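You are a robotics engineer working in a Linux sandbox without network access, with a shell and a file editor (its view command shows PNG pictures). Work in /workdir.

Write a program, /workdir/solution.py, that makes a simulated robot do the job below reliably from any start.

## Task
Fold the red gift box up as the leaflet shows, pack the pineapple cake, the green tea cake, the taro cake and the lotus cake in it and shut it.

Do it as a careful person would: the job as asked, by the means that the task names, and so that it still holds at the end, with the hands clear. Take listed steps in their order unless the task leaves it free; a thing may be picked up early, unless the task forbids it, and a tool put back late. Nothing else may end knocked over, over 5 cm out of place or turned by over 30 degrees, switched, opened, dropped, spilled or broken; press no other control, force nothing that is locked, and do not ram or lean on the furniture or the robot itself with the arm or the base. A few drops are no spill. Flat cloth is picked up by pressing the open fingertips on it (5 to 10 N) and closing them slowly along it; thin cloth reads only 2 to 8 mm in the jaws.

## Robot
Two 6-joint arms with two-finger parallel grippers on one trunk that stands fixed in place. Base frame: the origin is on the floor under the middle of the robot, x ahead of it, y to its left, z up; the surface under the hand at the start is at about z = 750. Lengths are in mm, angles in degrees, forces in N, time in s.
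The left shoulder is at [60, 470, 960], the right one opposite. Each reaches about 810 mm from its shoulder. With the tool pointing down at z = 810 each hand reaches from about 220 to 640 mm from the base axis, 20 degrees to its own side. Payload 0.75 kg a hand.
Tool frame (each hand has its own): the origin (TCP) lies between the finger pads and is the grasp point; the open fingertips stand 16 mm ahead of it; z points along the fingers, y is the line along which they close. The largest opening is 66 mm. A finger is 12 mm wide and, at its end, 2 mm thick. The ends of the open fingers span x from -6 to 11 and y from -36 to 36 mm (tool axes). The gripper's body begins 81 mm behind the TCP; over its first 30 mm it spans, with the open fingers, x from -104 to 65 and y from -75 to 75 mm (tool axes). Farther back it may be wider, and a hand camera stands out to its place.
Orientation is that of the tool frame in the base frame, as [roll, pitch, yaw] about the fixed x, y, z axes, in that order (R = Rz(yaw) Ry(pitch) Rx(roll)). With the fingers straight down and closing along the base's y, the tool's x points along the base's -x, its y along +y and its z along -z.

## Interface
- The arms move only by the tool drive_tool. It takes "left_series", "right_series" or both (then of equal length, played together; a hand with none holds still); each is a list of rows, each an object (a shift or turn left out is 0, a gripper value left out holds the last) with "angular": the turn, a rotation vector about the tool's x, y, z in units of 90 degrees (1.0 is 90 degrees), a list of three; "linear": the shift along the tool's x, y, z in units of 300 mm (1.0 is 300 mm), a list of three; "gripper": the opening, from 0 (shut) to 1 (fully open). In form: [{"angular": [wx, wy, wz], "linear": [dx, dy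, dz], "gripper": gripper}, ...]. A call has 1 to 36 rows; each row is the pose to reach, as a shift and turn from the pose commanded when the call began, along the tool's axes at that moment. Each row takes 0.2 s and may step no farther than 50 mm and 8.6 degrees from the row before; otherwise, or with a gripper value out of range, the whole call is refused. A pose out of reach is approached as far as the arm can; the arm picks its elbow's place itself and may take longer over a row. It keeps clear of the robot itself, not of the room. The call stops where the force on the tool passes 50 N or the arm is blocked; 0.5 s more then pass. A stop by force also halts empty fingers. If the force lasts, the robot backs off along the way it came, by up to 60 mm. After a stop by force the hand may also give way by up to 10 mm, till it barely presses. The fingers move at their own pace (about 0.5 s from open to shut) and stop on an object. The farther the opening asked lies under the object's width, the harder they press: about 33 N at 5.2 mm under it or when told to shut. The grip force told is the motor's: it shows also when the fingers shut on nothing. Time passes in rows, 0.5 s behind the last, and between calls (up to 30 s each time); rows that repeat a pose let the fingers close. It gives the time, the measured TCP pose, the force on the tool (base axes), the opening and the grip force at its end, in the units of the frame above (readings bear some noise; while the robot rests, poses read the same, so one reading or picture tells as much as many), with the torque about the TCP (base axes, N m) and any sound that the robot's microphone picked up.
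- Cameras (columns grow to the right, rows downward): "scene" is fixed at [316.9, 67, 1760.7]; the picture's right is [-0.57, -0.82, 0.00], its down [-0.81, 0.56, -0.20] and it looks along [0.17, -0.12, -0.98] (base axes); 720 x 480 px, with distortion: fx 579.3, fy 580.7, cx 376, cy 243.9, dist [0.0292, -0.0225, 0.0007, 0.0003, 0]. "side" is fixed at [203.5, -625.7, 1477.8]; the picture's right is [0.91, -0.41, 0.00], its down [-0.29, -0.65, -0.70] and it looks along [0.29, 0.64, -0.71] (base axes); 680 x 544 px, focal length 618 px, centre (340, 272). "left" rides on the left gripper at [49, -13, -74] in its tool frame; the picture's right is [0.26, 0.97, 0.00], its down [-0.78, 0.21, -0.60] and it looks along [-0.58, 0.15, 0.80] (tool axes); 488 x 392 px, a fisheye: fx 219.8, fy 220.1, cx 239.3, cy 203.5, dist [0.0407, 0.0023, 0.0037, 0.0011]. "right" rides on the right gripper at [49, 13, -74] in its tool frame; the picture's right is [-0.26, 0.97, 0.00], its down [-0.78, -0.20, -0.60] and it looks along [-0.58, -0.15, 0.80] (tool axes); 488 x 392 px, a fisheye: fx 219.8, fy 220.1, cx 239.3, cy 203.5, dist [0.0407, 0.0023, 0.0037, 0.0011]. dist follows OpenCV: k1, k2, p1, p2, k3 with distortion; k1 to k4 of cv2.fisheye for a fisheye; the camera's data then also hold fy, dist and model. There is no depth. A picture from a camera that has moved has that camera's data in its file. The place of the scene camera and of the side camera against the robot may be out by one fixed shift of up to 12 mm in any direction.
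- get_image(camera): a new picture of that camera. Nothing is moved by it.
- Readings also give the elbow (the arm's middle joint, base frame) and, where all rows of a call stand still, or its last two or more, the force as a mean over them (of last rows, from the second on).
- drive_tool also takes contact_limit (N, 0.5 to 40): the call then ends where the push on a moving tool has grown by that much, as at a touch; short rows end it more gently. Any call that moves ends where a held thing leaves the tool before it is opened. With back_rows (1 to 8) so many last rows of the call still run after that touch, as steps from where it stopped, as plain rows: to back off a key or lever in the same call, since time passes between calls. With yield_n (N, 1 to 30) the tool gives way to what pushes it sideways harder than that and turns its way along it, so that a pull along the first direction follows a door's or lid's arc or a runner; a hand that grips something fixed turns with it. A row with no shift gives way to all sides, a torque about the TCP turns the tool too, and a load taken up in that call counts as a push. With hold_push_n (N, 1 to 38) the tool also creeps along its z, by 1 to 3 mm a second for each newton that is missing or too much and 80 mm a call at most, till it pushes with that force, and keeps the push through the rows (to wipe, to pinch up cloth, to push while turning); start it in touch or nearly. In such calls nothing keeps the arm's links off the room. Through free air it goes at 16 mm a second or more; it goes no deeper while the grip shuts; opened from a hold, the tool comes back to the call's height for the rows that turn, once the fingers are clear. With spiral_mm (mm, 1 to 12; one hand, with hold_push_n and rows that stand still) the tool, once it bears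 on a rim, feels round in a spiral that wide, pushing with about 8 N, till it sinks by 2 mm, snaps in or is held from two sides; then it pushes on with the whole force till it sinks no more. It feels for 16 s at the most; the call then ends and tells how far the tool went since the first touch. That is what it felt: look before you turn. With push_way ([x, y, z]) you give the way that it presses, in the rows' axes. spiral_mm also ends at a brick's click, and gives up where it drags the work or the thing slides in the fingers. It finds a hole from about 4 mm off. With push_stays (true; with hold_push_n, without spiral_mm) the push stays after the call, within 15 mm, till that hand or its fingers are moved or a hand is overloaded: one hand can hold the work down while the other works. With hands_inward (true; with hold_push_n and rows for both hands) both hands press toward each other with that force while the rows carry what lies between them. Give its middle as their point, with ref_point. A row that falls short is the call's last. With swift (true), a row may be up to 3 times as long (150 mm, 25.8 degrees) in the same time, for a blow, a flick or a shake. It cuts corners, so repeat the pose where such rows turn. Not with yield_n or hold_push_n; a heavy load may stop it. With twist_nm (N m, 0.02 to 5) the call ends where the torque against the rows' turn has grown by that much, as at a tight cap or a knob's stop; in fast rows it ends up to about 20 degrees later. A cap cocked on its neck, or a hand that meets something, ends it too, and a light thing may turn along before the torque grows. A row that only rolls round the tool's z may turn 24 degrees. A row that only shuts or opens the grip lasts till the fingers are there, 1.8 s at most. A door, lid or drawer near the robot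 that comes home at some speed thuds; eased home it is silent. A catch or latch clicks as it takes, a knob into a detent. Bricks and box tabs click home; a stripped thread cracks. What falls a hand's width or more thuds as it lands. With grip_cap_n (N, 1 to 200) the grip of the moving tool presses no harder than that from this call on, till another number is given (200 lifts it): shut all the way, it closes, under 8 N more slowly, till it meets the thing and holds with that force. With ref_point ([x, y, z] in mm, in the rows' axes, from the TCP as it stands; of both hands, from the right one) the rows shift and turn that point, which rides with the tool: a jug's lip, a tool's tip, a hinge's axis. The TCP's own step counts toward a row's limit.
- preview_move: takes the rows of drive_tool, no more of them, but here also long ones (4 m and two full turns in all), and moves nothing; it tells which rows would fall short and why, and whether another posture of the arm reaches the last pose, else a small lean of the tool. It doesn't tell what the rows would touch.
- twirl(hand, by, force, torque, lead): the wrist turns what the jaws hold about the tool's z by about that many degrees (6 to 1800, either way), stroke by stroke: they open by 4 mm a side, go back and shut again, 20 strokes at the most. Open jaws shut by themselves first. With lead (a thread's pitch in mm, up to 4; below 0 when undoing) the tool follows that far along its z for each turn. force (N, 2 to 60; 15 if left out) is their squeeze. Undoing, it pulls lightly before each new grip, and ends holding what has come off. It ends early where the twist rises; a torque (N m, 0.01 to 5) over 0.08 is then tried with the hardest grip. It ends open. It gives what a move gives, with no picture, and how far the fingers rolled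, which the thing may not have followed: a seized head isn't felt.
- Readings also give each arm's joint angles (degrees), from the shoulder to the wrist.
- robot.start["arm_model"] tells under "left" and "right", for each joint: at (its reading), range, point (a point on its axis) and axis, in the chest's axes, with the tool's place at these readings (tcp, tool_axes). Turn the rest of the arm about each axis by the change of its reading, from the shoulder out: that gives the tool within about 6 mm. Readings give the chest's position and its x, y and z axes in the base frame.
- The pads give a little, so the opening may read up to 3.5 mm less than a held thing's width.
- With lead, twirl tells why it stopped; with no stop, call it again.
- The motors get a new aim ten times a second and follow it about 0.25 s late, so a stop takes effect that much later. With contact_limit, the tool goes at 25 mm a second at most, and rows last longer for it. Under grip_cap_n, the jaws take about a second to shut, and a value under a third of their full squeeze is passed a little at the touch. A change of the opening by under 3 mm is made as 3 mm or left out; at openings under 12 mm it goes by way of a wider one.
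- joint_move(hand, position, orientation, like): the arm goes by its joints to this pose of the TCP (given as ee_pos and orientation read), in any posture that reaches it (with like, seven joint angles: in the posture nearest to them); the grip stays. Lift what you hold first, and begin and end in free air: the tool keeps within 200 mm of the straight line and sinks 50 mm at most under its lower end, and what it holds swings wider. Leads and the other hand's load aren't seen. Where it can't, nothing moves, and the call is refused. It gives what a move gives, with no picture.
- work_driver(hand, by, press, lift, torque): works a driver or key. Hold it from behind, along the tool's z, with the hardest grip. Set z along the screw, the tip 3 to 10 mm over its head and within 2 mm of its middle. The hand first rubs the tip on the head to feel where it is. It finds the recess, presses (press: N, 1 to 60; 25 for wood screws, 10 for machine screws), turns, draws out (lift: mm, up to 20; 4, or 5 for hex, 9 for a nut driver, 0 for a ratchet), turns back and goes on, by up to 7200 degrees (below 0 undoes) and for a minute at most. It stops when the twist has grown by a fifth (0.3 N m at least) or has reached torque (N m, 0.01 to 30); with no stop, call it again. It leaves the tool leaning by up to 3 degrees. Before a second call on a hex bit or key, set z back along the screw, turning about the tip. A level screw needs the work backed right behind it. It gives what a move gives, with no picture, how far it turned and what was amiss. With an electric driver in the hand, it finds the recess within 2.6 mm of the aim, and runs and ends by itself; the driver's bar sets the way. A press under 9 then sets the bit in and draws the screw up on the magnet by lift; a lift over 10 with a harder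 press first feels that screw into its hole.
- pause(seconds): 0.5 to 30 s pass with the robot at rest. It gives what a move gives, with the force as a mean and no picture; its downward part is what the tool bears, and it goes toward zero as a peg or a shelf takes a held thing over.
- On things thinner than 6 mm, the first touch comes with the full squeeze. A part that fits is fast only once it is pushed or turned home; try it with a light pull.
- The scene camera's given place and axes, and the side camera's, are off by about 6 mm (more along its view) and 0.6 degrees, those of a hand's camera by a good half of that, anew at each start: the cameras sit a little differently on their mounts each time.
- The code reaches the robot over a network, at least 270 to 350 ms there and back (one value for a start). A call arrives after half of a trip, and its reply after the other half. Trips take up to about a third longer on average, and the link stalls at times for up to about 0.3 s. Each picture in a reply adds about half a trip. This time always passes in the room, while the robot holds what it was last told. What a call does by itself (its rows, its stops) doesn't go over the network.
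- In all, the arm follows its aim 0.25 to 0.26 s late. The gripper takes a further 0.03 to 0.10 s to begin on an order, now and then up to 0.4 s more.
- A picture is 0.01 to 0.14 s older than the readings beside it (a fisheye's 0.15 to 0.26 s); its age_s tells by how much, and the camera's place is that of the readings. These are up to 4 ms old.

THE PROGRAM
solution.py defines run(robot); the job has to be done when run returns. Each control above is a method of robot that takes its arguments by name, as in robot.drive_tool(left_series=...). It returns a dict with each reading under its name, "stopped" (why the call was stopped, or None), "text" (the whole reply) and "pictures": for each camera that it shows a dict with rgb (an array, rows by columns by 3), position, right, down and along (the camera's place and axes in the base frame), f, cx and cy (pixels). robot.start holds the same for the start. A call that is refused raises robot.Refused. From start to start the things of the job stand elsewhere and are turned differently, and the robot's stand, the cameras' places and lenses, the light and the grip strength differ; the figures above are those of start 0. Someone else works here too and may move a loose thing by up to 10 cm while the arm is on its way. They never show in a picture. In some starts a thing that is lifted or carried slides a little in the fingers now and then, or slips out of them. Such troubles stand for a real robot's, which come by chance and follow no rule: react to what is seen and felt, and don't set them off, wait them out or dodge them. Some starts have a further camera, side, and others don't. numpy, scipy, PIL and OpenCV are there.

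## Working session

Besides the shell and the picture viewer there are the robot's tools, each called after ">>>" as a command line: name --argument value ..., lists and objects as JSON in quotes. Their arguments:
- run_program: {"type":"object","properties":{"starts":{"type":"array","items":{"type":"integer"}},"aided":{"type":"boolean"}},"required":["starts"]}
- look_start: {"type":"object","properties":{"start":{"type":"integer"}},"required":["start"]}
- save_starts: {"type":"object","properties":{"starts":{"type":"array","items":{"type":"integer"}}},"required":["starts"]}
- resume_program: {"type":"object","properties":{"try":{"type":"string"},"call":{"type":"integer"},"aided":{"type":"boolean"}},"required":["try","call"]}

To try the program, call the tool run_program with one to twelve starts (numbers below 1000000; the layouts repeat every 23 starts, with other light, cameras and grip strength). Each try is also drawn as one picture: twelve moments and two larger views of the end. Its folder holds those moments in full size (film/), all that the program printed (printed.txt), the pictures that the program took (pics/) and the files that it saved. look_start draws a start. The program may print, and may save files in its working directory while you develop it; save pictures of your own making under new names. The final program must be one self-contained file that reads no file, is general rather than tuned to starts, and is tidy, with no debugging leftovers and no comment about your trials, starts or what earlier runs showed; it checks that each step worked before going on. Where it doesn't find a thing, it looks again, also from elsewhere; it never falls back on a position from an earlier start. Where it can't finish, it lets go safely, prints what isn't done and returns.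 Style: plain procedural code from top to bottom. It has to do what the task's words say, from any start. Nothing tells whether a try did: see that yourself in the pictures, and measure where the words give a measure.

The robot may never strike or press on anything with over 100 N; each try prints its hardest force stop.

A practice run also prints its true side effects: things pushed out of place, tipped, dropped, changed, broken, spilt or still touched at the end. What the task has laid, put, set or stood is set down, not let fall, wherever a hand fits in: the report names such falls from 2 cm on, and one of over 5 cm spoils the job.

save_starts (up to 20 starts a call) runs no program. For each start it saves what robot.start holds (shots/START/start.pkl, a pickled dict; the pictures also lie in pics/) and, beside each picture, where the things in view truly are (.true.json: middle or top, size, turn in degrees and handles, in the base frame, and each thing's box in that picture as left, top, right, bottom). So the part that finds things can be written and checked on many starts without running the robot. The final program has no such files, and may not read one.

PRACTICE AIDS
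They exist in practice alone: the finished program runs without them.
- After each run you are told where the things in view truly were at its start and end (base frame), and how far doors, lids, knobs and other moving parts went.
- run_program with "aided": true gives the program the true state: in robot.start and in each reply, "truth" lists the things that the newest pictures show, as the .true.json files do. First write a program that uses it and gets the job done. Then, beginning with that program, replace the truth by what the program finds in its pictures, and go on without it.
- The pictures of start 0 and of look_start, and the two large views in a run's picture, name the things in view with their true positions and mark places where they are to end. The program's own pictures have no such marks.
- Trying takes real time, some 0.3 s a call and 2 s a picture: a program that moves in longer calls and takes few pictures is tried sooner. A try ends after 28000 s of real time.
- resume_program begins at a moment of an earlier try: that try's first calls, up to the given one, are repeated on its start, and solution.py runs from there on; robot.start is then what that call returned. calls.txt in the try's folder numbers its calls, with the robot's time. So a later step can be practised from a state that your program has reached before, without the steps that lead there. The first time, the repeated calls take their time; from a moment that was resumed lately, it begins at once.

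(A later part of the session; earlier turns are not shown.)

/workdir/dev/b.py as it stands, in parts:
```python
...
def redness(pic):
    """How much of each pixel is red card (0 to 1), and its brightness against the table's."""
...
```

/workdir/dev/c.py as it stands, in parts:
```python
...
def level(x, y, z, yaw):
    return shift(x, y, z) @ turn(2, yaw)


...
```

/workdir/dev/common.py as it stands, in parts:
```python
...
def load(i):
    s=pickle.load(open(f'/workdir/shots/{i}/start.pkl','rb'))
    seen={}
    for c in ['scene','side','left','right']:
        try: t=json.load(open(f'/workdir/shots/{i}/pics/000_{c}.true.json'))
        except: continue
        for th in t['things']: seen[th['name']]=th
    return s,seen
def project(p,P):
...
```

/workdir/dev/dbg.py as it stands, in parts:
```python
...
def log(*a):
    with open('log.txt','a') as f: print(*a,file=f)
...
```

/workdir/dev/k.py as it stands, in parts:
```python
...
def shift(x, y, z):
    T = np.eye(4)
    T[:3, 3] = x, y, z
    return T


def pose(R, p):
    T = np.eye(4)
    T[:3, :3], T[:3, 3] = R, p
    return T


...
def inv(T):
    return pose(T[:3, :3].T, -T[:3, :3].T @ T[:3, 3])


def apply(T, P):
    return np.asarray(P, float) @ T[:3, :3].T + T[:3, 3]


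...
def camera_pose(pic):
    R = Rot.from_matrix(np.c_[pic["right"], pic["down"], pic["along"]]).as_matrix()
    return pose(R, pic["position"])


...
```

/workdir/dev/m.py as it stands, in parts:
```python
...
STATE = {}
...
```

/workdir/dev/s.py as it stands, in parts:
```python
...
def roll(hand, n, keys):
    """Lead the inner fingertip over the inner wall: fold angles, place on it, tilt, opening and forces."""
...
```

```bash
cd /workdir; cat dev/s.py dev/dbg.py dev/e11_side_ok.py dev/mk.sh dev/common.py
```

```text
# ---------------------------------------------------------------- folding

def other(hand):
    return HANDS[hand == "left"]


def go(hand, T, grip=None):
    """Swing the hand through the air to a pose."""
    send({hand: swing(hand, joints_for(hand, T), grip)})


def hold(hand, u, v, tilt=25):
    """Press the card onto the table with the shut fingertips."""
    T = leaning(hand, apply(STATE["box"], [u, v, CARD + 1.5]), tilt)
    if T is None:
        raise Trouble("the box is out of reach")
    go(hand, shift(0, 0, 80) @ T, 0)
    send({hand: route(hand, [shift(0, 0, 10) @ T]) + route(hand, [T], 25) + route(hand, [T], force=-18 * UP)})


def let_go(hand, height=80):
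    send({hand: route(hand, [ARM[hand]["aim"]]) + route(hand, [shift(0, 0, height) @ ARM[hand]["aim"]])})


def crease(name, along=0.0):
    """Frame on the table under a crease of the flat blank, with x toward the flap's free edge."""
    _, axis, sense, at, _ = PANELS[name]
    return STATE["box"] @ (level(at, along, 0, np.pi * (sense > 0)) if axis else level(along, at, 0, sense * np.pi / 2))


def beside(frame, x, z, tilt, grip=0):
    """The hand, leaning away from a crease by tilt, with the inner edge of its lower fingertip at x, z."""
    T = frame @ shift(x, 0, z) @ turn(1, np.radians(tilt)) @ shift(-grip / 2, 0, 0)
    return T @ pose(axes(-UP, [0, -np.sign(frame[0, 1]), 0]), np.zeros(3))


def pry(hand, frame, length, angle):
    """Lift a flap that lies flat: a fingertip presses on its cut edge and carries that round the crease."""
    out = frame[:3, 0]
    go(hand, beside(frame, length + 3, 60, 14, 66), 66)
    move(hand, beside(frame, length + 3, 8, 14, 66))
    settle(hand)
    rows = route(hand, [beside(frame, length + 3, -1.5, 14, 66)], 20, force=-3 * UP)
    rows += rows[-1:] + route(hand, [beside(frame, length, -1.5, 14, 66)], force=-11 * out - 3 * UP)
    rows += route(hand, [beside(frame, length - 2, 3, 14, 66)], 3.5, force=-11 * out - 2 * UP)
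    send({hand: rows}); rows=[]; where(hand)
    for a in np.radians(angle) * np.array([0.1, 0.2, 0.33, 0.46, 0.6, 0.74, 0.88, 1, 1]):
        T = beside(frame, length * np.cos(a), length * np.sin(a), 14, 66)
        push = -10 * (np.cos(a) * out + np.sin(a) * UP) + 200 / length * (np.cos(a) * UP - np.sin(a) * out)
        rows.append((command_for(hand, T, push), 66))
    send({hand: rows}); where(hand); peek('top',[hand])
    move(hand, beside(frame, (length + 15) * np.cos(a), (length + 15) * np.sin(a), 14, 66))


def push_over(hand, frame, length, angle, tilt=14):
    """Where the shut fingertips keep a flap at an angle: under its edge at first, then on its face."""
    a, t = np.radians(angle), np.radians(tilt)
    under = np.clip((90 - tilt - angle) / 20, 0, 1)
    x, z = np.array([np.cos(a), np.sin(a)]) * (length - 9 * (1 - under)) + 3 * np.array([np.sin(a), -0.6 * np.cos(a)])
    return beside(frame, x - 9 * under * np.sin(t) + 3 * under, z + CARD / 2 - 9 * under * np.cos(t), tilt)


def pinching(name, point, way, **folds):
    """The fingertips on either face of a panel at a point of it, having come from its edge along way."""
    T = STATE["box"] @ panel_frames({**STATE["folds"], **folds})[name] @ shift(*point, CARD / 2)
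    z = T[:3, :2] @ way
    x = np.cross(T[:3, 2], z)
    return pose(axes(z, -x * np.sign(x[0])), T[:3, 3])


def press_back_wall(hand, angle):
    """Work the back wall up and over to an angle, with the lid as its lever."""
    def at(back, slope):
        return pinching("lid", (0, 183), (0, -1), back=back, lid=slope - back)

    back = STATE["folds"]["back"]
    slope = back + STATE["folds"]["lid"]
    T = at(back, max(slope, 38))
    go(hand, shift(0, 0, 60) @ T @ shift(0, 0, -125), 66)
    move(hand, T @ shift(0, 0, -110), T)
    move(hand, grip=0)
    path = [(back, max(slope, 38))] + [step for step in ((45, 55), (70, 55), (120, 48), (170, 62)) if back < step[0]]
    angles = np.linspace(back, angle, 2 + int((angle - back) / 8))
    rows = []
    for a in angles:
        push = np.interp(a, [0, 60, 140, 170], [2, 7, 8, 13]) * (np.cos(np.radians(a)) * UP - np.sin(np.radians(a)) * STATE["box"][:3, 1])
        rows.append((command_for(hand, at(a, np.interp(a, *zip(*path))), push), 0))
        if len(rows)==6: send({hand: rows}); rows=[]; where(hand); peek('a%d'%a,['scene'])
    send({hand: rows + rows[-1:]})
    where(hand); peek('end',['scene'])
    move(hand, *[at(a, np.interp(a, [90, 170], [40, 62])) for a in np.linspace(angle, 90, 8)])
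    move(hand, grip=66)
    move(hand, ARM[hand]["aim"] @ shift(0, 0, -110))


def press_front_wall(hand, angle):
    """Push the front wall, which is off the table already, up and over to an angle."""
    frame = crease("front", 28 * np.sign(STATE["box"][0, 0]))
    start = STATE["folds"]["front"] - 3
    assert start > 14
    T = push_over(hand, frame, 53, start, 30)
    go(hand, shift(*(20 * frame[:3, 0] + 60 * UP)) @ T, 0)
    move(hand, shift(*(15 * frame[:3, 0])) @ T)
    rows = []
    for a in np.linspace(start, angle, 2 + int((angle - start) / 8)):
        push = np.interp(a, [30, 140, 170], [2, 4, 9]) * (np.cos(np.radians(a)) * UP - np.sin(np.radians(a)) * frame[:3, 0])
        rows.append((command_for(hand, push_over(hand, frame, 53, a, 30), push), 0))
        if len(rows)==6: send({hand: rows}); rows=[]; where(hand); peek('a%d'%a,['scene',hand])
    send({hand: rows + rows[-1:]})
    where(hand); peek('end',['scene',hand])
    move(hand, *[push_over(hand, frame, 53, a, 30) for a in np.linspace(angle, 70, 8)])
    let_go(hand)


def turn_box(hand, goal):
    """Take the box by its front wall and slide it round on the table to a pose."""
    start = STATE["box"]
    angle = untwist(inv(start) @ goal)[5]
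    path = [shift(*(t * (goal - start)[:3, 3])) @ start @ turn(2, t * angle) for t in np.linspace(0, 1, 13)]
    wall = panel_frames(STATE["folds"])["front"]
    choices = []
    for u in (0, -30, 30):
        for slant in (0, -0.25, 0.25, -0.5, 0.5):
            for flip in (1, -1):
                grasp = wall @ pose(axes([slant, 1, 0], [flip, 0, 0]), [u, -74, CARD / 2])
                if all(reachable(hand, T @ grasp @ shift(0, 0, z)) for T in path for z in (3, -50)):
                    roll = max(abs(joints_for(hand, T @ grasp)[5]) for T in path)
                    choices.append((abs(u) / 60 + abs(slant) + roll, grasp))
    if not choices:
        raise Trouble("the box can't be turned from here")
    grasp = min(choices, key=lambda choice: choice[0])[1]
    go(hand, start @ grasp @ shift(0, 0, -70), 30)
    move(hand, start @ grasp)
    move(hand, grip=0)
    move(hand, *[shift(0, 0, 1) @ T @ grasp for T in path], speed=80)
    settle(hand, 2)
    move(hand, grip=30)
    move(hand, goal @ grasp @ shift(0, 0, -70))
    STATE["box"] = goal


def fold_ear(hand, name):
    """Sweep an ear of a standing wall inward with the fingertips, far enough that it stays square."""
    s, end = -PANELS[name][2], 1 if name[0] == "b" else -1
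    toward = -STATE["box"][0, :3]

    def at(angle, radius=38):
        F = panel_frames({**STATE["folds"], name: angle})[name]
        p = apply(F, [s * (85 + radius), end * 69, -np.interp(angle, [0, 90], [8, 4])])
        lean = [-s * np.interp(angle, [30, 130], [0.8, 0.5]), end * np.interp(angle, [70, 150], [0, 0.35]), -1]
        return tool([p[0], p[1], 14], lean, toward), STATE["box"][:3, :3] @ F[:3, 2]

    start = STATE["folds"][name] - 10
    go(hand, at(start, 65)[0] @ shift(0, 0, -90), 0)
    move(hand, at(start, 65)[0], at(start)[0])
    rows = []
    for angle in np.linspace(start, 152, 24):
        T, push = at(angle)
        rows.append((command_for(hand, T, 2 * push), 0))
        if len(rows)==24: send({hand: rows}); rows=[]; where(hand); peek("a",["scene",hand])
    move(hand, at(140)[0], at(120)[0], at(100)[0], shift(0, 0, 70) @ at(90)[0])
    STATE["folds"][name] = 88


def roll(hand, n, keys):
    """Lead the inner fingertip over the inner wall: fold angles, place on it, tilt, opening and forces."""
    s = -PANELS["outer" + n][2]
    frame = crease("outer" + n)
    for A, B in zip(keys, keys[1:]):
        rows = []
        for outer, top, inner, radius, off, tilt, grip, push, drag in np.linspace(A, B, 7)[1:]:
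            F = panel_frames({"outer" + n: outer, "top" + n: top, "inner" + n: inner})["inner" + n]
            x, _, z = apply(inv(frame) @ STATE["box"] @ F, [s * (148 + radius), 0, -off])
            rows.append((command_for(hand, beside(frame, x, z, tilt, -grip), (STATE["box"] @ F)[:3, :3] @ [s * drag, 0, push]), grip))
        send({hand: rows})
        if STATE.get('talk'): where(hand); peek('k',['scene',hand])


def roll_side(hand, n):
    """Push a side wall up, roll its inner wall over the ears, and squeeze the two together till the tabs click."""
    frame = crease("outer" + n)
    outer, top, inner = (STATE["folds"].get(name + n, 0) for name in ("outer", "top", "inner"))
    go(hand, beside(frame, 125, 80, 35), 0)
    move(hand, beside(frame, 125, 18, 35))
    roll(hand, n, [[outer, top, inner, 45, 6, 35, 0, 0, 0],
                   [outer, top, inner, 45, 6, 35, 0, 0, 0],
                   [45, 10, inner + 10, 40, 2, 28, 0, 2, 0],
                   [90, 10, inner + 12, 38, 2, 20, 0, 2, 1],
                   [45, 0, inner, 38, 5, 20, 0, 0, 0],
                   [45, 0, inner, 9, 5, 20, 0, 0, 0],
                   [75, 12, inner + 15, 9, 1, 15, 25, 4, 2],
                   [80, 40, inner + 20, 9, 1, 10, 32, 9, 4],
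                   [84, 65, inner + 20, 9, 1, 10, 32, 13, 5],
                   [88, 70, 70, 10, 0, 10, 26, 13, 8]])


def square_wall(hand, ear):
    """Draw the front or back wall upright by one of its ears, and hold it there."""
    wall, s = PANELS[ear][0], -PANELS[ear][2]
    end = PANELS[wall][2]
    upright = tool([s * 85, end * 22, 24], [0, 0, -1], -STATE["box"][0, :3])

    def at(angle):
        return STATE["box"] @ panel_frames({wall: angle - 90})[wall] @ inv(STATE["box"]) @ upright

    start = STATE["folds"][wall]
    go(hand, at(start) @ shift(0, 0, -60), 30)
    move(hand, at(start))
    settle(hand)
    move(hand, grip=0)
    move(hand, at(start / 2 + 45), at(90), speed=25, force=-3 * UP); where(hand); peek('sq',['scene',hand])


def release(hand):
    move(hand, grip=30)
    move(hand, ARM[hand]["aim"] @ shift(0, 0, -65))

# ---- debug helpers
import pickle, time, traceback
def log(*a):
    with open('log.txt','a') as f: print(*a,file=f)
np.set_printoptions(suppress=True,linewidth=200,precision=1)
SHORT={'front wall':'front','back wall':'back','lid':'lid','tuck flap':'tuck'}
for _s,_n in (('right','+'),('left','-')):
    for _a,_b in (('outer wall','outer'),('wall top','top'),('inner wall','inner'),('front ear','fear'),('back ear','bear'),('lid wing','wing')): SHORT[_s+' '+_a]=_b+_n
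class Counted:
    def __init__(s,r,n=0): s.r=r; s.n=n; s.start=r.start; s.truth={}
    def __getattr__(s,k):
        def f(**kw):
            s.n+=1; r=getattr(s.r,k)(**kw)
            if k in('drive_tool','joint_move','pause'):
                for l in r['text'].splitlines():
                    if not l.startswith(('clock','left_','right_','chest','left joints allow','right joints allow')): log('   !',s.n,l)
            if k=='get_image':
                for t in r.get('truth',[]): s.truth[t['name']]=t
            return r
        return f
def checkpoint(name):
    st={k:v for k,v in STATE.items() if k not in('robot','views','pics')}
    pickle.dump((st,ARM,STATE['robot'].n),open(name+'.ck','wb')); log('CHECKPOINT',name,'call',STATE['robot'].n)
def restore(robot,path):
    st,arm,n=pickle.load(open('/workdir/runs/'+path+'.ck','rb')); STATE.update(st); ARM.update(arm); STATE['robot']=Counted(robot,n); STATE['views']=[]
_k=[0]; _last={}
def peek(label,cams=('left','right','scene','side'),pics=None,extra=None):
    rb=STATE['robot']; ims=[]
    if not pics: rb.truth={}; pics=[snap(c) for c in cams if c in HANDS or c in STATE['fixed']]
    pics=[{k:v for k,v in p.items() if k not in('red','even','votes')} for p in pics]
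    for p in pics:
        im=p['rgb']; c=p['name']
        if c not in HANDS:
            m=apply(inv(p['pose'])@STATE['box'],[0,30,50]); u=project(p,m); s=400/(p['f']*400/m[2])
            im=cv2.warpAffine(im,np.array([[s,0,240-s*u[0]],[0,s,196-s*u[1]]]),(480,392),flags=cv2.INTER_CUBIC)
        ims.append((255*(im/255.)**0.7).astype(np.uint8))
    im=np.ascontiguousarray(np.hstack(ims)); cv2.putText(im,'%d %s'%(_k[0],label),(5,20),0,0.7,(0,0,255),2)
    cv2.imwrite('pk%02d.png'%_k[0],im[...,::-1])
    T=rb.truth; b=T.get('red gift box')
    pickle.dump((pics,T,{k:v for k,v in STATE.items() if k in('box','folds')},{h:(tip_pose(h),ARM[h]['q'],ARM[h]['grip']) for h in HANDS},extra),open('pk%02d.pkl'%_k[0],'wb'))
    log('#%d %s:'%(_k[0],label),' '.join('%s=%.0f'%x for x in sorted((SHORT[n[13:]],t['now']) for n,t in T.items() if 'now' in t and abs(t['now']-_last.get(n,0))>1.5)), '| box',b and '%d %d %d %d t%d'%(*b['centre'],b['yaw'],b['tilt'])); _k[0]+=1
    _last.update({n:t['now'] for n,t in T.items() if 'now' in t and abs(t['now']-_last.get(n,0))>1.5})
def where(h,label=''):
    with open('wh.pkl','ab') as f: pickle.dump((h,label,solve_joints(h,ARM[h]['command']),ARM[h]['q'],STATE['reply'][h+'_contact_force'],STATE['reply'][h+'_torque']),f)
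    B=STATE['box']; r=STATE['reply']
    log('  ',label,h[0],'at',(inv(B)@tip_pose(h))[:3,3],'aim',(inv(B)@ARM[h]['aim'])[:3,3],'F',np.array(r[h+'_contact_force'])@B[:3,:3],'w',r[h+'_grip_width'])
def run(robot):
    try: main(robot)
    except Exception: log(traceback.format_exc()); print('EXC')
_look=look
def look(**s):
    if 'MOCK' in globals():
        send({h:swing(h,watching(h),66) for h in HANDS}); return 1
    rb=STATE['robot']; rb.truth={}; before=(STATE['box'],dict(STATE['folds'])); t0=time.process_time(); r=_look(**s); B=STATE['box']
    log('look %.2f (%.0fs) box'%(r,time.process_time()-t0),B[:3,3],'%.1f'%np.degrees(np.arctan2(B[1,0],B[0,0])),'moved',untwist(inv(before[0])@B)[[0,1,5]]*[1,1,57.3],' '.join('%s=%.0f'%(n,a) for n,a in sorted(STATE['folds'].items()) if abs(a)>2))
    peek('look',pics=STATE['pics'],extra=(before,s)); return r
def main(robot):
    restore(robot,'030_start21/pried')
    square_wall('right','fear-'); release('right')
    square_wall('right','bear-'); move('right',force=-12*UP)
    h='left'; n='+'
    def pk(l): where(h); peek(l,['scene',h])
    frame = crease("outer" + n); inner=28
    go(h, beside(frame, 125, 80, 35), 0)
    move(h, beside(frame, 125, 18, 35))
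    roll(h,n,[[0,0,inner,45,6,35,0,0,0],[0,0,inner,45,6,35,0,0,0],[40,10,inner+15,40,2,28,25,2,0],[88,12,inner+25,38,2,20,60,2,0],
      [88,15,80,38,2,15,54,2,0],[90,20,110,40,1,10,42,2,0],[90,40,120,40,0,5,24,2,2],[90,55,120,40,0,0,12,0,2]]); pk('in')
    move(h,grip=0); pk('sq')
    release('right'); send({'right':swing('right',watching('right'),66)}); checkpoint('sq')
    T=ARM[h]['aim']; F=crease('outer+')@shift(0,0,54)
    for a in (5,10,15,20):
        w=45*np.sin(np.radians(a))/2
        move(h,F@turn(1,-np.radians(a))@shift(-w,0,0)@inv(F)@T,speed=20,force=-14*UP); pk('t%d'%a)
    move(h,grip=60); pk('g60')
    log(STATE['heard'])
#!/bin/bash
cd /workdir/dev; cat k.py b.py m.py c.py v.py t.py $(ls s.py p.py z.py 2>/dev/null) dbg.py $1 > ../solution.py; python3 -m py_compile ../solution.py
import pickle, json, numpy as np, cv2
def load(i):
    s=pickle.load(open(f'/workdir/shots/{i}/start.pkl','rb'))
    seen={}
    for c in ['scene','side','left','right']:
        try: t=json.load(open(f'/workdir/shots/{i}/pics/000_{c}.true.json'))
        except: continue
        for th in t['things']: seen[th['name']]=th
    return s,seen
def project(p,P):
    d=np.asarray(P,float)-np.asarray(p['position'])
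    x,y,z=d@np.asarray(p['right']),d@np.asarray(p['down']),d@np.asarray(p['along'])
    fy=p.get('fy',p['f']); k=p.get('dist')
    if p.get('model')=='fisheye':
        r=np.hypot(x,y)+1e-9; t=np.arctan2(r,z); t2=t*t
        td=t*(1+k[0]*t2+k[1]*t2**2+k[2]*t2**3+k[3]*t2**4); a,b=x/r*td,y/r*td
    else:
        a,b=x/z,y/z
        if k is not None:
            r2=a*a+b*b; g=1+k[0]*r2+k[1]*r2**2+k[4]*r2**3
            a,b=a*g+2*k[2]*a*b+k[3]*(r2+2*a*a), b*g+k[2]*(r2+2*b*b)+2*k[3]*a*b
    return np.stack([p['cx']+p['f']*a,p['cy']+fy*b],-1)
```

```bash
cd /workdir; for f in e5 e6 e7 e8 e9 e10; do echo "## $f"; cat dev/$f.py; done; cat dev/mock.py dev/pk.sh dev/l.sh
```

```text
## e5
def main(robot):
    restore(robot,'005_start21/cal')
    for h,o,s,trials in (('right','left',1,[(199.3,0,.25,10,30),(135,75,.25,10,30),(135,-68,.6,10,30)]),
                       ('left','right',-1,[(199.3,0,.6,10,60),(135,75,.1,10,30),(120.5,172,.25,14,60),(135,-68,.25,6,60)])):
        L=lambda u,v,z:tool([u*s,v,z],[0.3*s,0.15,-1],[-s,-1,0])
        send({o:swing(o,joints_for(o,L(-100,50,130)),66)})
        U=STATE['box'][:3,0]*s
        for e,v,t,F,sp in trials:
            hv=np.clip(v,-25,100); hu=-75
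            move(o,L(hu,hv,30),grip=30); move(o,L(hu,hv,6),speed=20); move(o,force=(0,0,-18))
            R=lambda u,z:tool([u*s,v,z],[-t*s,0,-1],[0,-1,0])@shift(0,33*np.sign(tool([u,0,z],[-t*s,0,-1],[0,-1,0])[2,1]),0)
            send({h:swing(h,joints_for(h,R(e+3,60)),66)})
            move(h,R(e+2.5,8)); settle(h); move(h,R(e+2.5,0),speed=15); where(h)
            move(h,R(e,.5),speed=15,force=-F*U); where(h)
            move(h,R(e,5),R(e-1,10),R(e-2,15),speed=sp,force=-F*U); where(h); peek('up',[h])
            move(h,R(e+5,15)); peek('off',[h])
            move(h,R(e+15,60)); move(o); move(o,L(hu,hv,30))
        move(o,L(hu,hv,100))
        for x in HANDS: send({x:swing(x,HOME)})
## e6
def main(robot):
    restore(robot,'005_start21/cal')
    for h,o,s,trials in (('right','left',1,[(135,85,-70,35),(135,85,72,50)]),
                       ('left','right',-1,[(135,85,72,65),(199.3,100,0,35)])):
        L=lambda u,v,z:tool([u*s,v,z],[0.3*s,0.15,-1],[-s,-1,0])
        send({o:swing(o,joints_for(o,L(-100,50,130)),66)})
        U=STATE['box'][:3,0]*s
        for e,p,v,A in trials:
            hv=np.clip(v,-25,100); hu=-75; t=.25; F=10
            move(o,L(hu,hv,30),grip=30); move(o,L(hu,hv,6),speed=20); move(o,force=(0,0,-18))
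            R=lambda u,z:tool([u*s,v,z],[-t*s,0,-1],[0,-1,0])@shift(0,33*np.sign(tool([u,0,z],[-t*s,0,-1],[0,-1,0])[2,1]),0)
            arc=lambda a,r:R(p+r*np.cos(np.radians(a)),.5+r*np.sin(np.radians(a)))
            send({h:swing(h,joints_for(h,R(e+3,70)),66)})
            move(h,R(e+3,8)); settle(h); move(h,R(e+3,-1),speed=15,force=(0,0,-3)); where(h)
            move(h,R(e,0),speed=15,force=-F*U+[0,0,-2]); where(h)
            rows=[]
            for a in range(5,A+1,5): rows+=route(h,[arc(a,e-p)],30,None,-F*(U*np.cos(np.radians(a))+[0,0,np.sin(np.radians(a))]))[-1:]
            send({h:rows}); where(h); peek('up',[h])
            move(h,arc(A,e-p+8)); peek('off',[h])
            move(h,R(e+15,90)); move(o); move(o,L(hu,hv,30))
        move(o,L(hu,hv,100))
        for x in HANDS: send({x:swing(x,HOME)})
    STATE['robot'].pause(seconds=30); peek('end',['scene','side']); checkpoint('ears')
## e7
def main(robot):
    restore(robot,'013_start21/ears')
    h,o,s='left','right',-1
    L=lambda u,v,z:tool([u*s,v,z],[0.5*s,0.15,-1],[-s,-1,0])
    send({o:swing(o,joints_for(o,L(-100,0,130)),66)})
    hv=0; hu=-80; t=.25; v=75
    move(o,L(hu,hv,30),grip=30); move(o,L(hu,hv,6),speed=20); move(o,force=(0,0,-18))
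    R=lambda u,z:tool([u*s,v,z],[-t*s,0,-1],[0,-1,0])
    def arc(a):
        b=np.radians(a)
        if a<76: return R(85+50*np.cos(b)+2-10*t+1.5*np.sin(b),1.5+50*np.sin(b)-10)
        return R(85+40*np.cos(b)+3.5*np.sin(b),1.5+40*np.sin(b)-1.5*np.cos(b))
    send({h:swing(h,joints_for(h,R(145,70)),0)})
    move(h,R(140,12)); lo=24
    for A in (70,90,110,130,150,170):
        move(h,*[arc(a) for a in range(lo,A+1,2)],speed=50); where(h); peek('to%d'%A,[h,o])
        move(h,*[arc(a) for a in range(A,lo,-2)],speed=50); peek('off',[h,o])
## e8
def main(robot):
    restore(robot,'005_start21/cal')
    if 'MOCK' in globals(): STATE['edge']=200
    else: find_table()
    log('edge',STATE['edge'])
    look()
    slide_blank(level(370,-30,STATE['box'][2,3],0)); checkpoint('W')
## e9
def main(robot):
    restore(robot,'023_start21/up')
    turn_box('right',level(400,0,STATE['box'][2,3],np.pi/2))
    look()
    checkpoint('N')
    for h,n,s in (('left','+',1),('right','-',-1)):
        hold(other(h),-55*s,0,20)
        fold_ear(h,'fear'+n); fold_ear(h,'bear'+n)
        let_go(other(h))
        look(**{'fear'+n:(40,120),'bear'+n:(40,120)})
    checkpoint('ears')
## e10
def main(robot):
    restore(robot,'024_start21/ears')
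    hold('right',-125,0,20)
    pry('left',crease('inner+')@shift(-3,0,0),54.2,65)
    let_go('right')
    if 'MOCK' in globals(): STATE['folds']['inner+']=25
    look(**{'inner+':(0,60)})
    checkpoint('pried')
    assert STATE['folds']['inner+']>14
    hold('right',-125,0,20)
    roll_side('left','+')
    let_go('right')
    look()
    checkpoint('side')
import os,sys
os.makedirs('/tmp/mock',exist_ok=True); os.chdir('/tmp/mock')
exec(open('/workdir/solution.py').read()); exec(open('/workdir/dev/geo.py').read())
MOCK=True
class Mock:
    start={}
    def drive_tool(s,**k): return {'stopped':None,'text':''}
    pause=drive_tool
def note(r):
    for h in HANDS: ARM[h]['q']=ARM[h]['wanted']; r[h+'_contact_force']=[0,0,0]; r[h+'_grip_width']=max(2,ARM[h]['grip'])
    STATE['reply']=r
    return r
_send=send; _cf=command_for; _Q={}; _ims=[]
def command_for(h,T,f):
    C=_cf(h,T,f); _Q[C.tobytes()]=ARM[h]['wanted']; return C
def send(commands,**o):
    n=max(map(len,commands.values())); worst={}
    for i in sorted(set(range(0,n,2))|{n-1}):
        S={}
        for h in HANDS:
            if h in commands: C,g=commands[h][min(i,len(commands[h])-1)]; S[h]=arm_solids(h,_Q[C.tobytes()],g)
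            else: S[h]=arm_solids(h,ARM[h]['wanted'],ARM[h]['grip'])
        res={'hands':(gap(S['left'],S['right']),10)}
        for h in commands:
            res['plat '+h]=(gap(S[h],PLAT),25)
            body=[s for s in S[h] if not s[0].startswith('fing')]
            res['table '+h]=(min((round(apply(T,s[0])[:,2].min()-STATE['box'][2,3]),k) for k,T,s in body),26)
            res['box '+h]=(gap(body,box_solids(STATE['folds'])),5)
            if any(f.name in('look','go') for f in traceback.extract_stack()): res['fing '+h]=(gap(S[h],box_solids(STATE['folds'])),10)
        for k,(g,lim) in res.items():
            if g[0]<lim and g<worst.get(k,(1e9,)): worst[k]=g+(f'{i+1}/{n}',)
    if worst: print('  WARN',[f'{f.name}:{f.lineno}' for f in traceback.extract_stack()[1:-1] if f.name not in('move',)],worst)
    _send(commands,**o)
log=print; checkpoint=lambda n:0; where=lambda *a:0
def peek(l,*a):
    if 'v' in sys.argv: print(l,*[np.degrees(ARM[h]['q']).round() for h in HANDS])
    if l in sys.argv:
        S=sum((arm_solids(h,ARM[h]['wanted'],ARM[h]['grip']) for h in HANDS),[])+box_solids(STATE['folds'])
        _ims.append(np.hstack([draw(S,e) for e in ([0,0,1],[0,-1,.25],[1,.1,.3])]))
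try: main(Mock()); print('mock ok')
except Exception: print(traceback.format_exc()[-900:])
if _ims: cv2.imwrite('/workdir/v/mock.png',np.vstack(_ims))
#!/bin/bash
# pk.sh [run] idx... : stack peek pictures into v/m.png
python3 - "$@" <<'P'
import sys,glob,cv2,numpy as np
a=sys.argv[1:]; run=sorted(glob.glob('/workdir/runs/*'))[-1]
if a and '_' in a[0]: run='/workdir/runs/'+a.pop(0)
fs=[f'{run}/pk{int(i):02d}.png' for i in a] or sorted(glob.glob(run+'/pk*.png'))
rows=[[]]
for f in fs:
    im=cv2.imread(f)
    if im is None: continue
    if sum(i.shape[1] for i in rows[-1])+im.shape[1]>1960: rows.append([])
    rows[-1].append(im)
rows=[np.hstack(r) for r in rows]; w=max(r.shape[1] for r in rows)
cv2.imwrite('/workdir/v/m.png',np.vstack([np.pad(r,((0,0),(0,w-r.shape[1]),(0,0))) for r in rows]))
P
cat $(ls -d /workdir/runs/* | tail -1)/log.txt
```

View /workdir/start0/pics/000_scene.png

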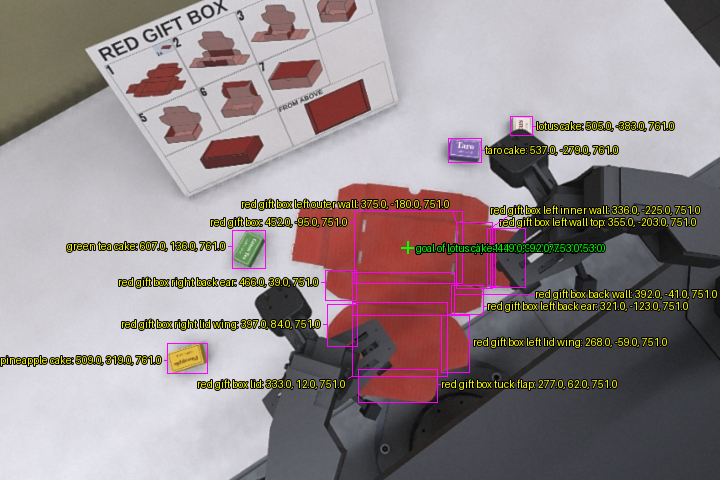

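```bash
cd /workdir
cat > dev/an5.py <<'E'
import sys; sys.path.insert(0,'/workdir/dev')
from common import load
exec(''.join(open('/workdir/dev/%s.py'%f).read() for f in 'kbmcvt'))
tiles=[]
for i in range(26):
    s,T=load(i); t=T.get('lotus cake')
    if not t: continue
    for c,p in s['pictures'].items():
        if c=='left': continue
        p=dict(p); p['pose']=camera_pose(p); m=apply(inv(p['pose']),t['centre']); u=project(p,m)
        h,w=p['rgb'].shape[:2]
        if not(15<u[0]<w-15 and 15<u[1]<h-15): continue
        if p['rgb'][int(u[1]),int(u[0])].mean()<90: continue
        k=120/(p['f']*110/np.linalg.norm(m))
        im=cv2.warpAffine(p['rgb'],np.array([[k,0,60-k*u[0]],[0,k,60-k*u[1]]]),(120,120),flags=cv2.INTER_CUBIC)
        cv2.putText(im,'%d%s'%(i,c[:2]),(2,12),0,0.4,(0,0,255),1); tiles.append(im)
while len(tiles)%12: tiles.append(tiles[0]*0)
cv2.imwrite('/workdir/v/m.png',np.vstack([np.hstack(tiles[i:i+12]) for i in range(0,len(tiles),12)])[...,::-1])
print(T['lotus cake'])
E
python3 dev/an5.py
```

```text
{'name': 'lotus cake', 'centre': [595.0, -188.0, 752.0], 'size': [54.0, 33.0, 22.0], 'yaw': 42.0, 'tilt': 0, 'foot_top_z': [741.0, 763.0], 'box': [200, 222, 226, 242]}
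```

View /workdir/v/m.png

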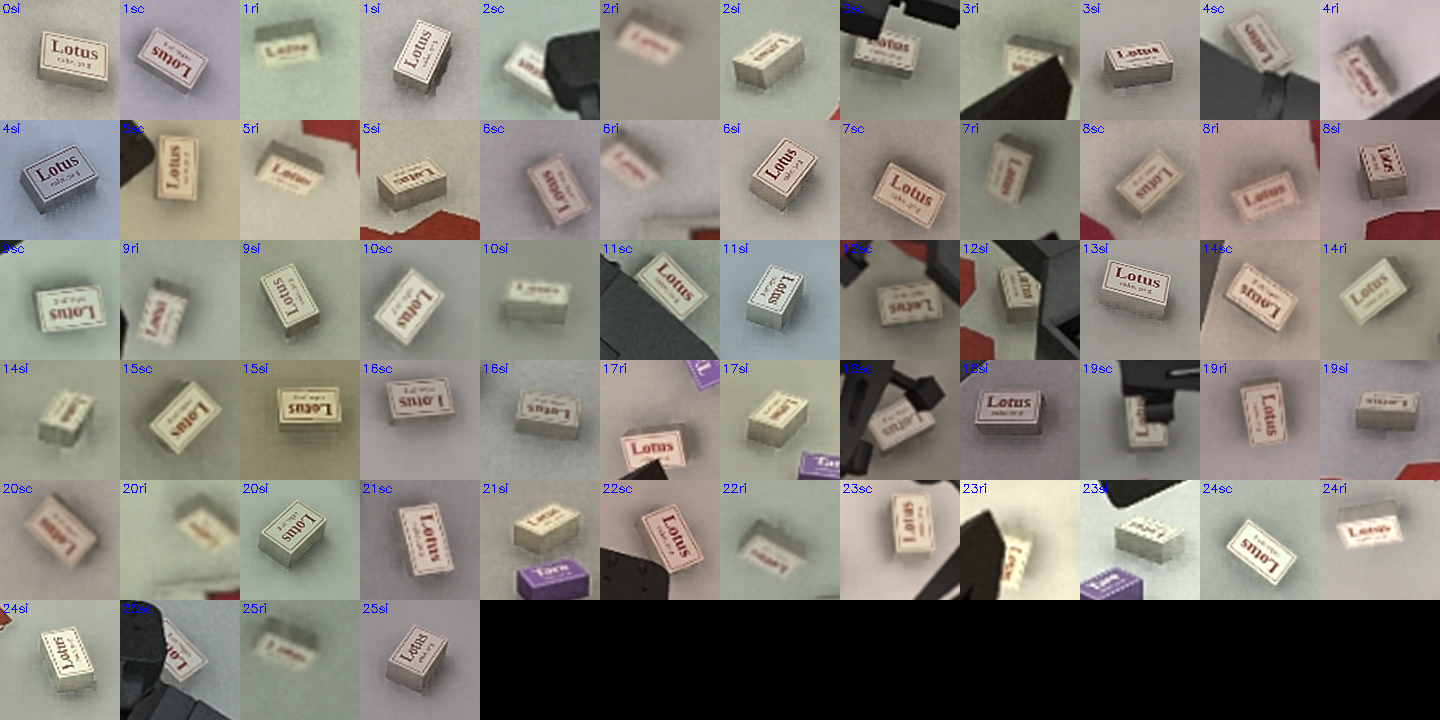

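```bash
cd /workdir; cat > dev/p.py <<'E'


# ---------------------------------------------------------------- the cakes

FACES = [(54.0, 33.0, 22.0), (54.0, 22.0, 33.0), (33.0, 22.0, 54.0)]


def patch(pic, frame, half):
    """Logarithm of the picture on a frame's xy plane, one cell a millimetre."""
    X, Y = np.mgrid[-half:half + 1, -half:half + 1]
    at = project(pic, apply(inv(pic["pose"]) @ frame, np.stack([X, Y, 0 * X], -1))).astype(np.float32)
    return np.log(cv2.remap(redness(pic)[1], at[..., 0], at[..., 1], cv2.INTER_LINEAR, borderMode=cv2.BORDER_REPLICATE) + 0.1)


def fit_face(pic, xy, size, reach=22):
    """The best match of a carton's top face near a place: sharpness of its four edges, and its pose."""
    a, b, half = int(size[0]), int(size[1]), reach + 32

    def match(yaw):
        frame = level(*xy, STATE["box"][2, 3] + size[2], np.radians(yaw))
        image = cv2.GaussianBlur(patch(pic, frame, half), (0, 0), 0.8)
        ends = np.linalg.norm(cv2.blur(np.gradient(image, axis=0), (b - 4 | 1, 1)), axis=2)
        sides = np.linalg.norm(cv2.blur(np.gradient(image, axis=1), (1, a - 4 | 1)), axis=2)
        edges = [np.roll(ends, k, 0) for k in (a // 2, a // 2 - a)] + [np.roll(sides, k, 1) for k in (b // 2, b // 2 - b)]
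        score = (4 / np.sum(1 / (np.array(edges) + 1e-6), 0))[32:-32, 32:-32]
        i, j = np.unravel_index(np.argmax(score), score.shape)
        return score[i, j], yaw, frame @ shift(i - reach + a % 2 / 2, j - reach + b % 2 / 2, 0)

    yaw = max(map(match, range(0, 180, 5)), key=lambda found: found[0])[1]
    return max(map(match, range(yaw - 3, yaw + 4)), key=lambda found: found[0])[::2]


def tint(pic, top, size):
    """Colour of a top face against the table round it: red and blue over green, and brightness."""
    image = patch(pic, top, 55)
    a, b = int(size[0] / 2) - 3, int(size[1] / 2) - 3
    ring = np.vstack([image[0], image[-1], image[:, 0], image[:, -1]])
    table = np.median(ring[ring.min(1) >= np.median(ring.min(1))], 0)
    r, g, b = np.mean(image[55 - a:56 + a, 55 - b:56 + b], (0, 1)) - table
    return np.array([r - g, b - g, g])
E
cat > dev/an5.py <<'E'
import sys; sys.path.insert(0,'/workdir/dev')
from common import load
exec(''.join(open('/workdir/dev/%s.py'%f).read() for f in 'kbmcvtp'))
np.set_printoptions(precision=2,suppress=True)
import collections
R=collections.defaultdict(list)
for i in range(26):
    s,T=load(i)
    for n,t in T.items():
      if not n.endswith('cake') or n.startswith('goal'): continue
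      for c,p in s['pictures'].items():
        p=dict(p); p['pose']=camera_pose(p); m=apply(inv(p['pose']),t['centre']); u=project(p,m)
        h,w=p['rgb'].shape[:2]
        if not(25<u[0]<w-25 and 25<u[1]<h-25): continue
        STATE['box']=shift(0,0,t['foot_top_z'][0])
        P=patch(p,shift(*t['centre']),40)
        if (P.max(2)<np.log(.5)).mean()>0.03: continue
        sc,top=fit_face(p,t['centre'][:2],FACES[0],30)
        e=(np.degrees(np.arctan2(top[1,0],top[0,0]))-t['yaw']+90)%180-90
        R[n].append(np.r_[sc,abs(e),tint(p,top,FACES[0])])
for n,r in R.items():
    r=np.array(r); ok=r[:,1]<8; print(n,len(r),ok.sum()); print(np.percentile(r[ok],[0,10,50,90,100],axis=0).T*np.array([100,1,1,1,1])[:,None])
E
python3 dev/an5.py
```

```text
pineapple cake 59 58
[[ 8.    9.68 12.61 20.81 27.28]
 [ 0.    0.    1.    3.    7.  ]
 [ 0.07  0.11  0.16  0.23  0.26]
 [-1.64 -1.36 -0.92 -0.64 -0.34]
 [-0.58 -0.26 -0.18  0.    0.15]]
green tea cake 40 37
[[ 6.51  7.54 10.87 13.62 16.19]
 [ 0.    0.    1.    4.    6.  ]
 [-0.39 -0.33 -0.29 -0.24 -0.13]
 [-0.51 -0.47 -0.38 -0.28 -0.13]
 [-0.44 -0.32 -0.2  -0.05  0.04]]
taro cake 49 47
[[ 3.95  6.2   8.47 12.61 17.72]
 [ 0.    0.    1.    5.    7.  ]
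 [ 0.05  0.12  0.16  0.21  0.22]
 [ 0.17  0.27  0.33  0.39  0.43]
 [-1.07 -0.66 -0.45 -0.32  0.05]]
lotus cake 59 55
[[ 2.03  3.77  7.21 12.87 20.62]
 [ 0.    0.    1.    5.2   7.  ]
 [ 0.01  0.03  0.06  0.09  0.11]
 [-0.11 -0.08 -0.04 -0.02 -0.  ]
 [-0.48 -0.27 -0.01  0.18  0.28]]
```

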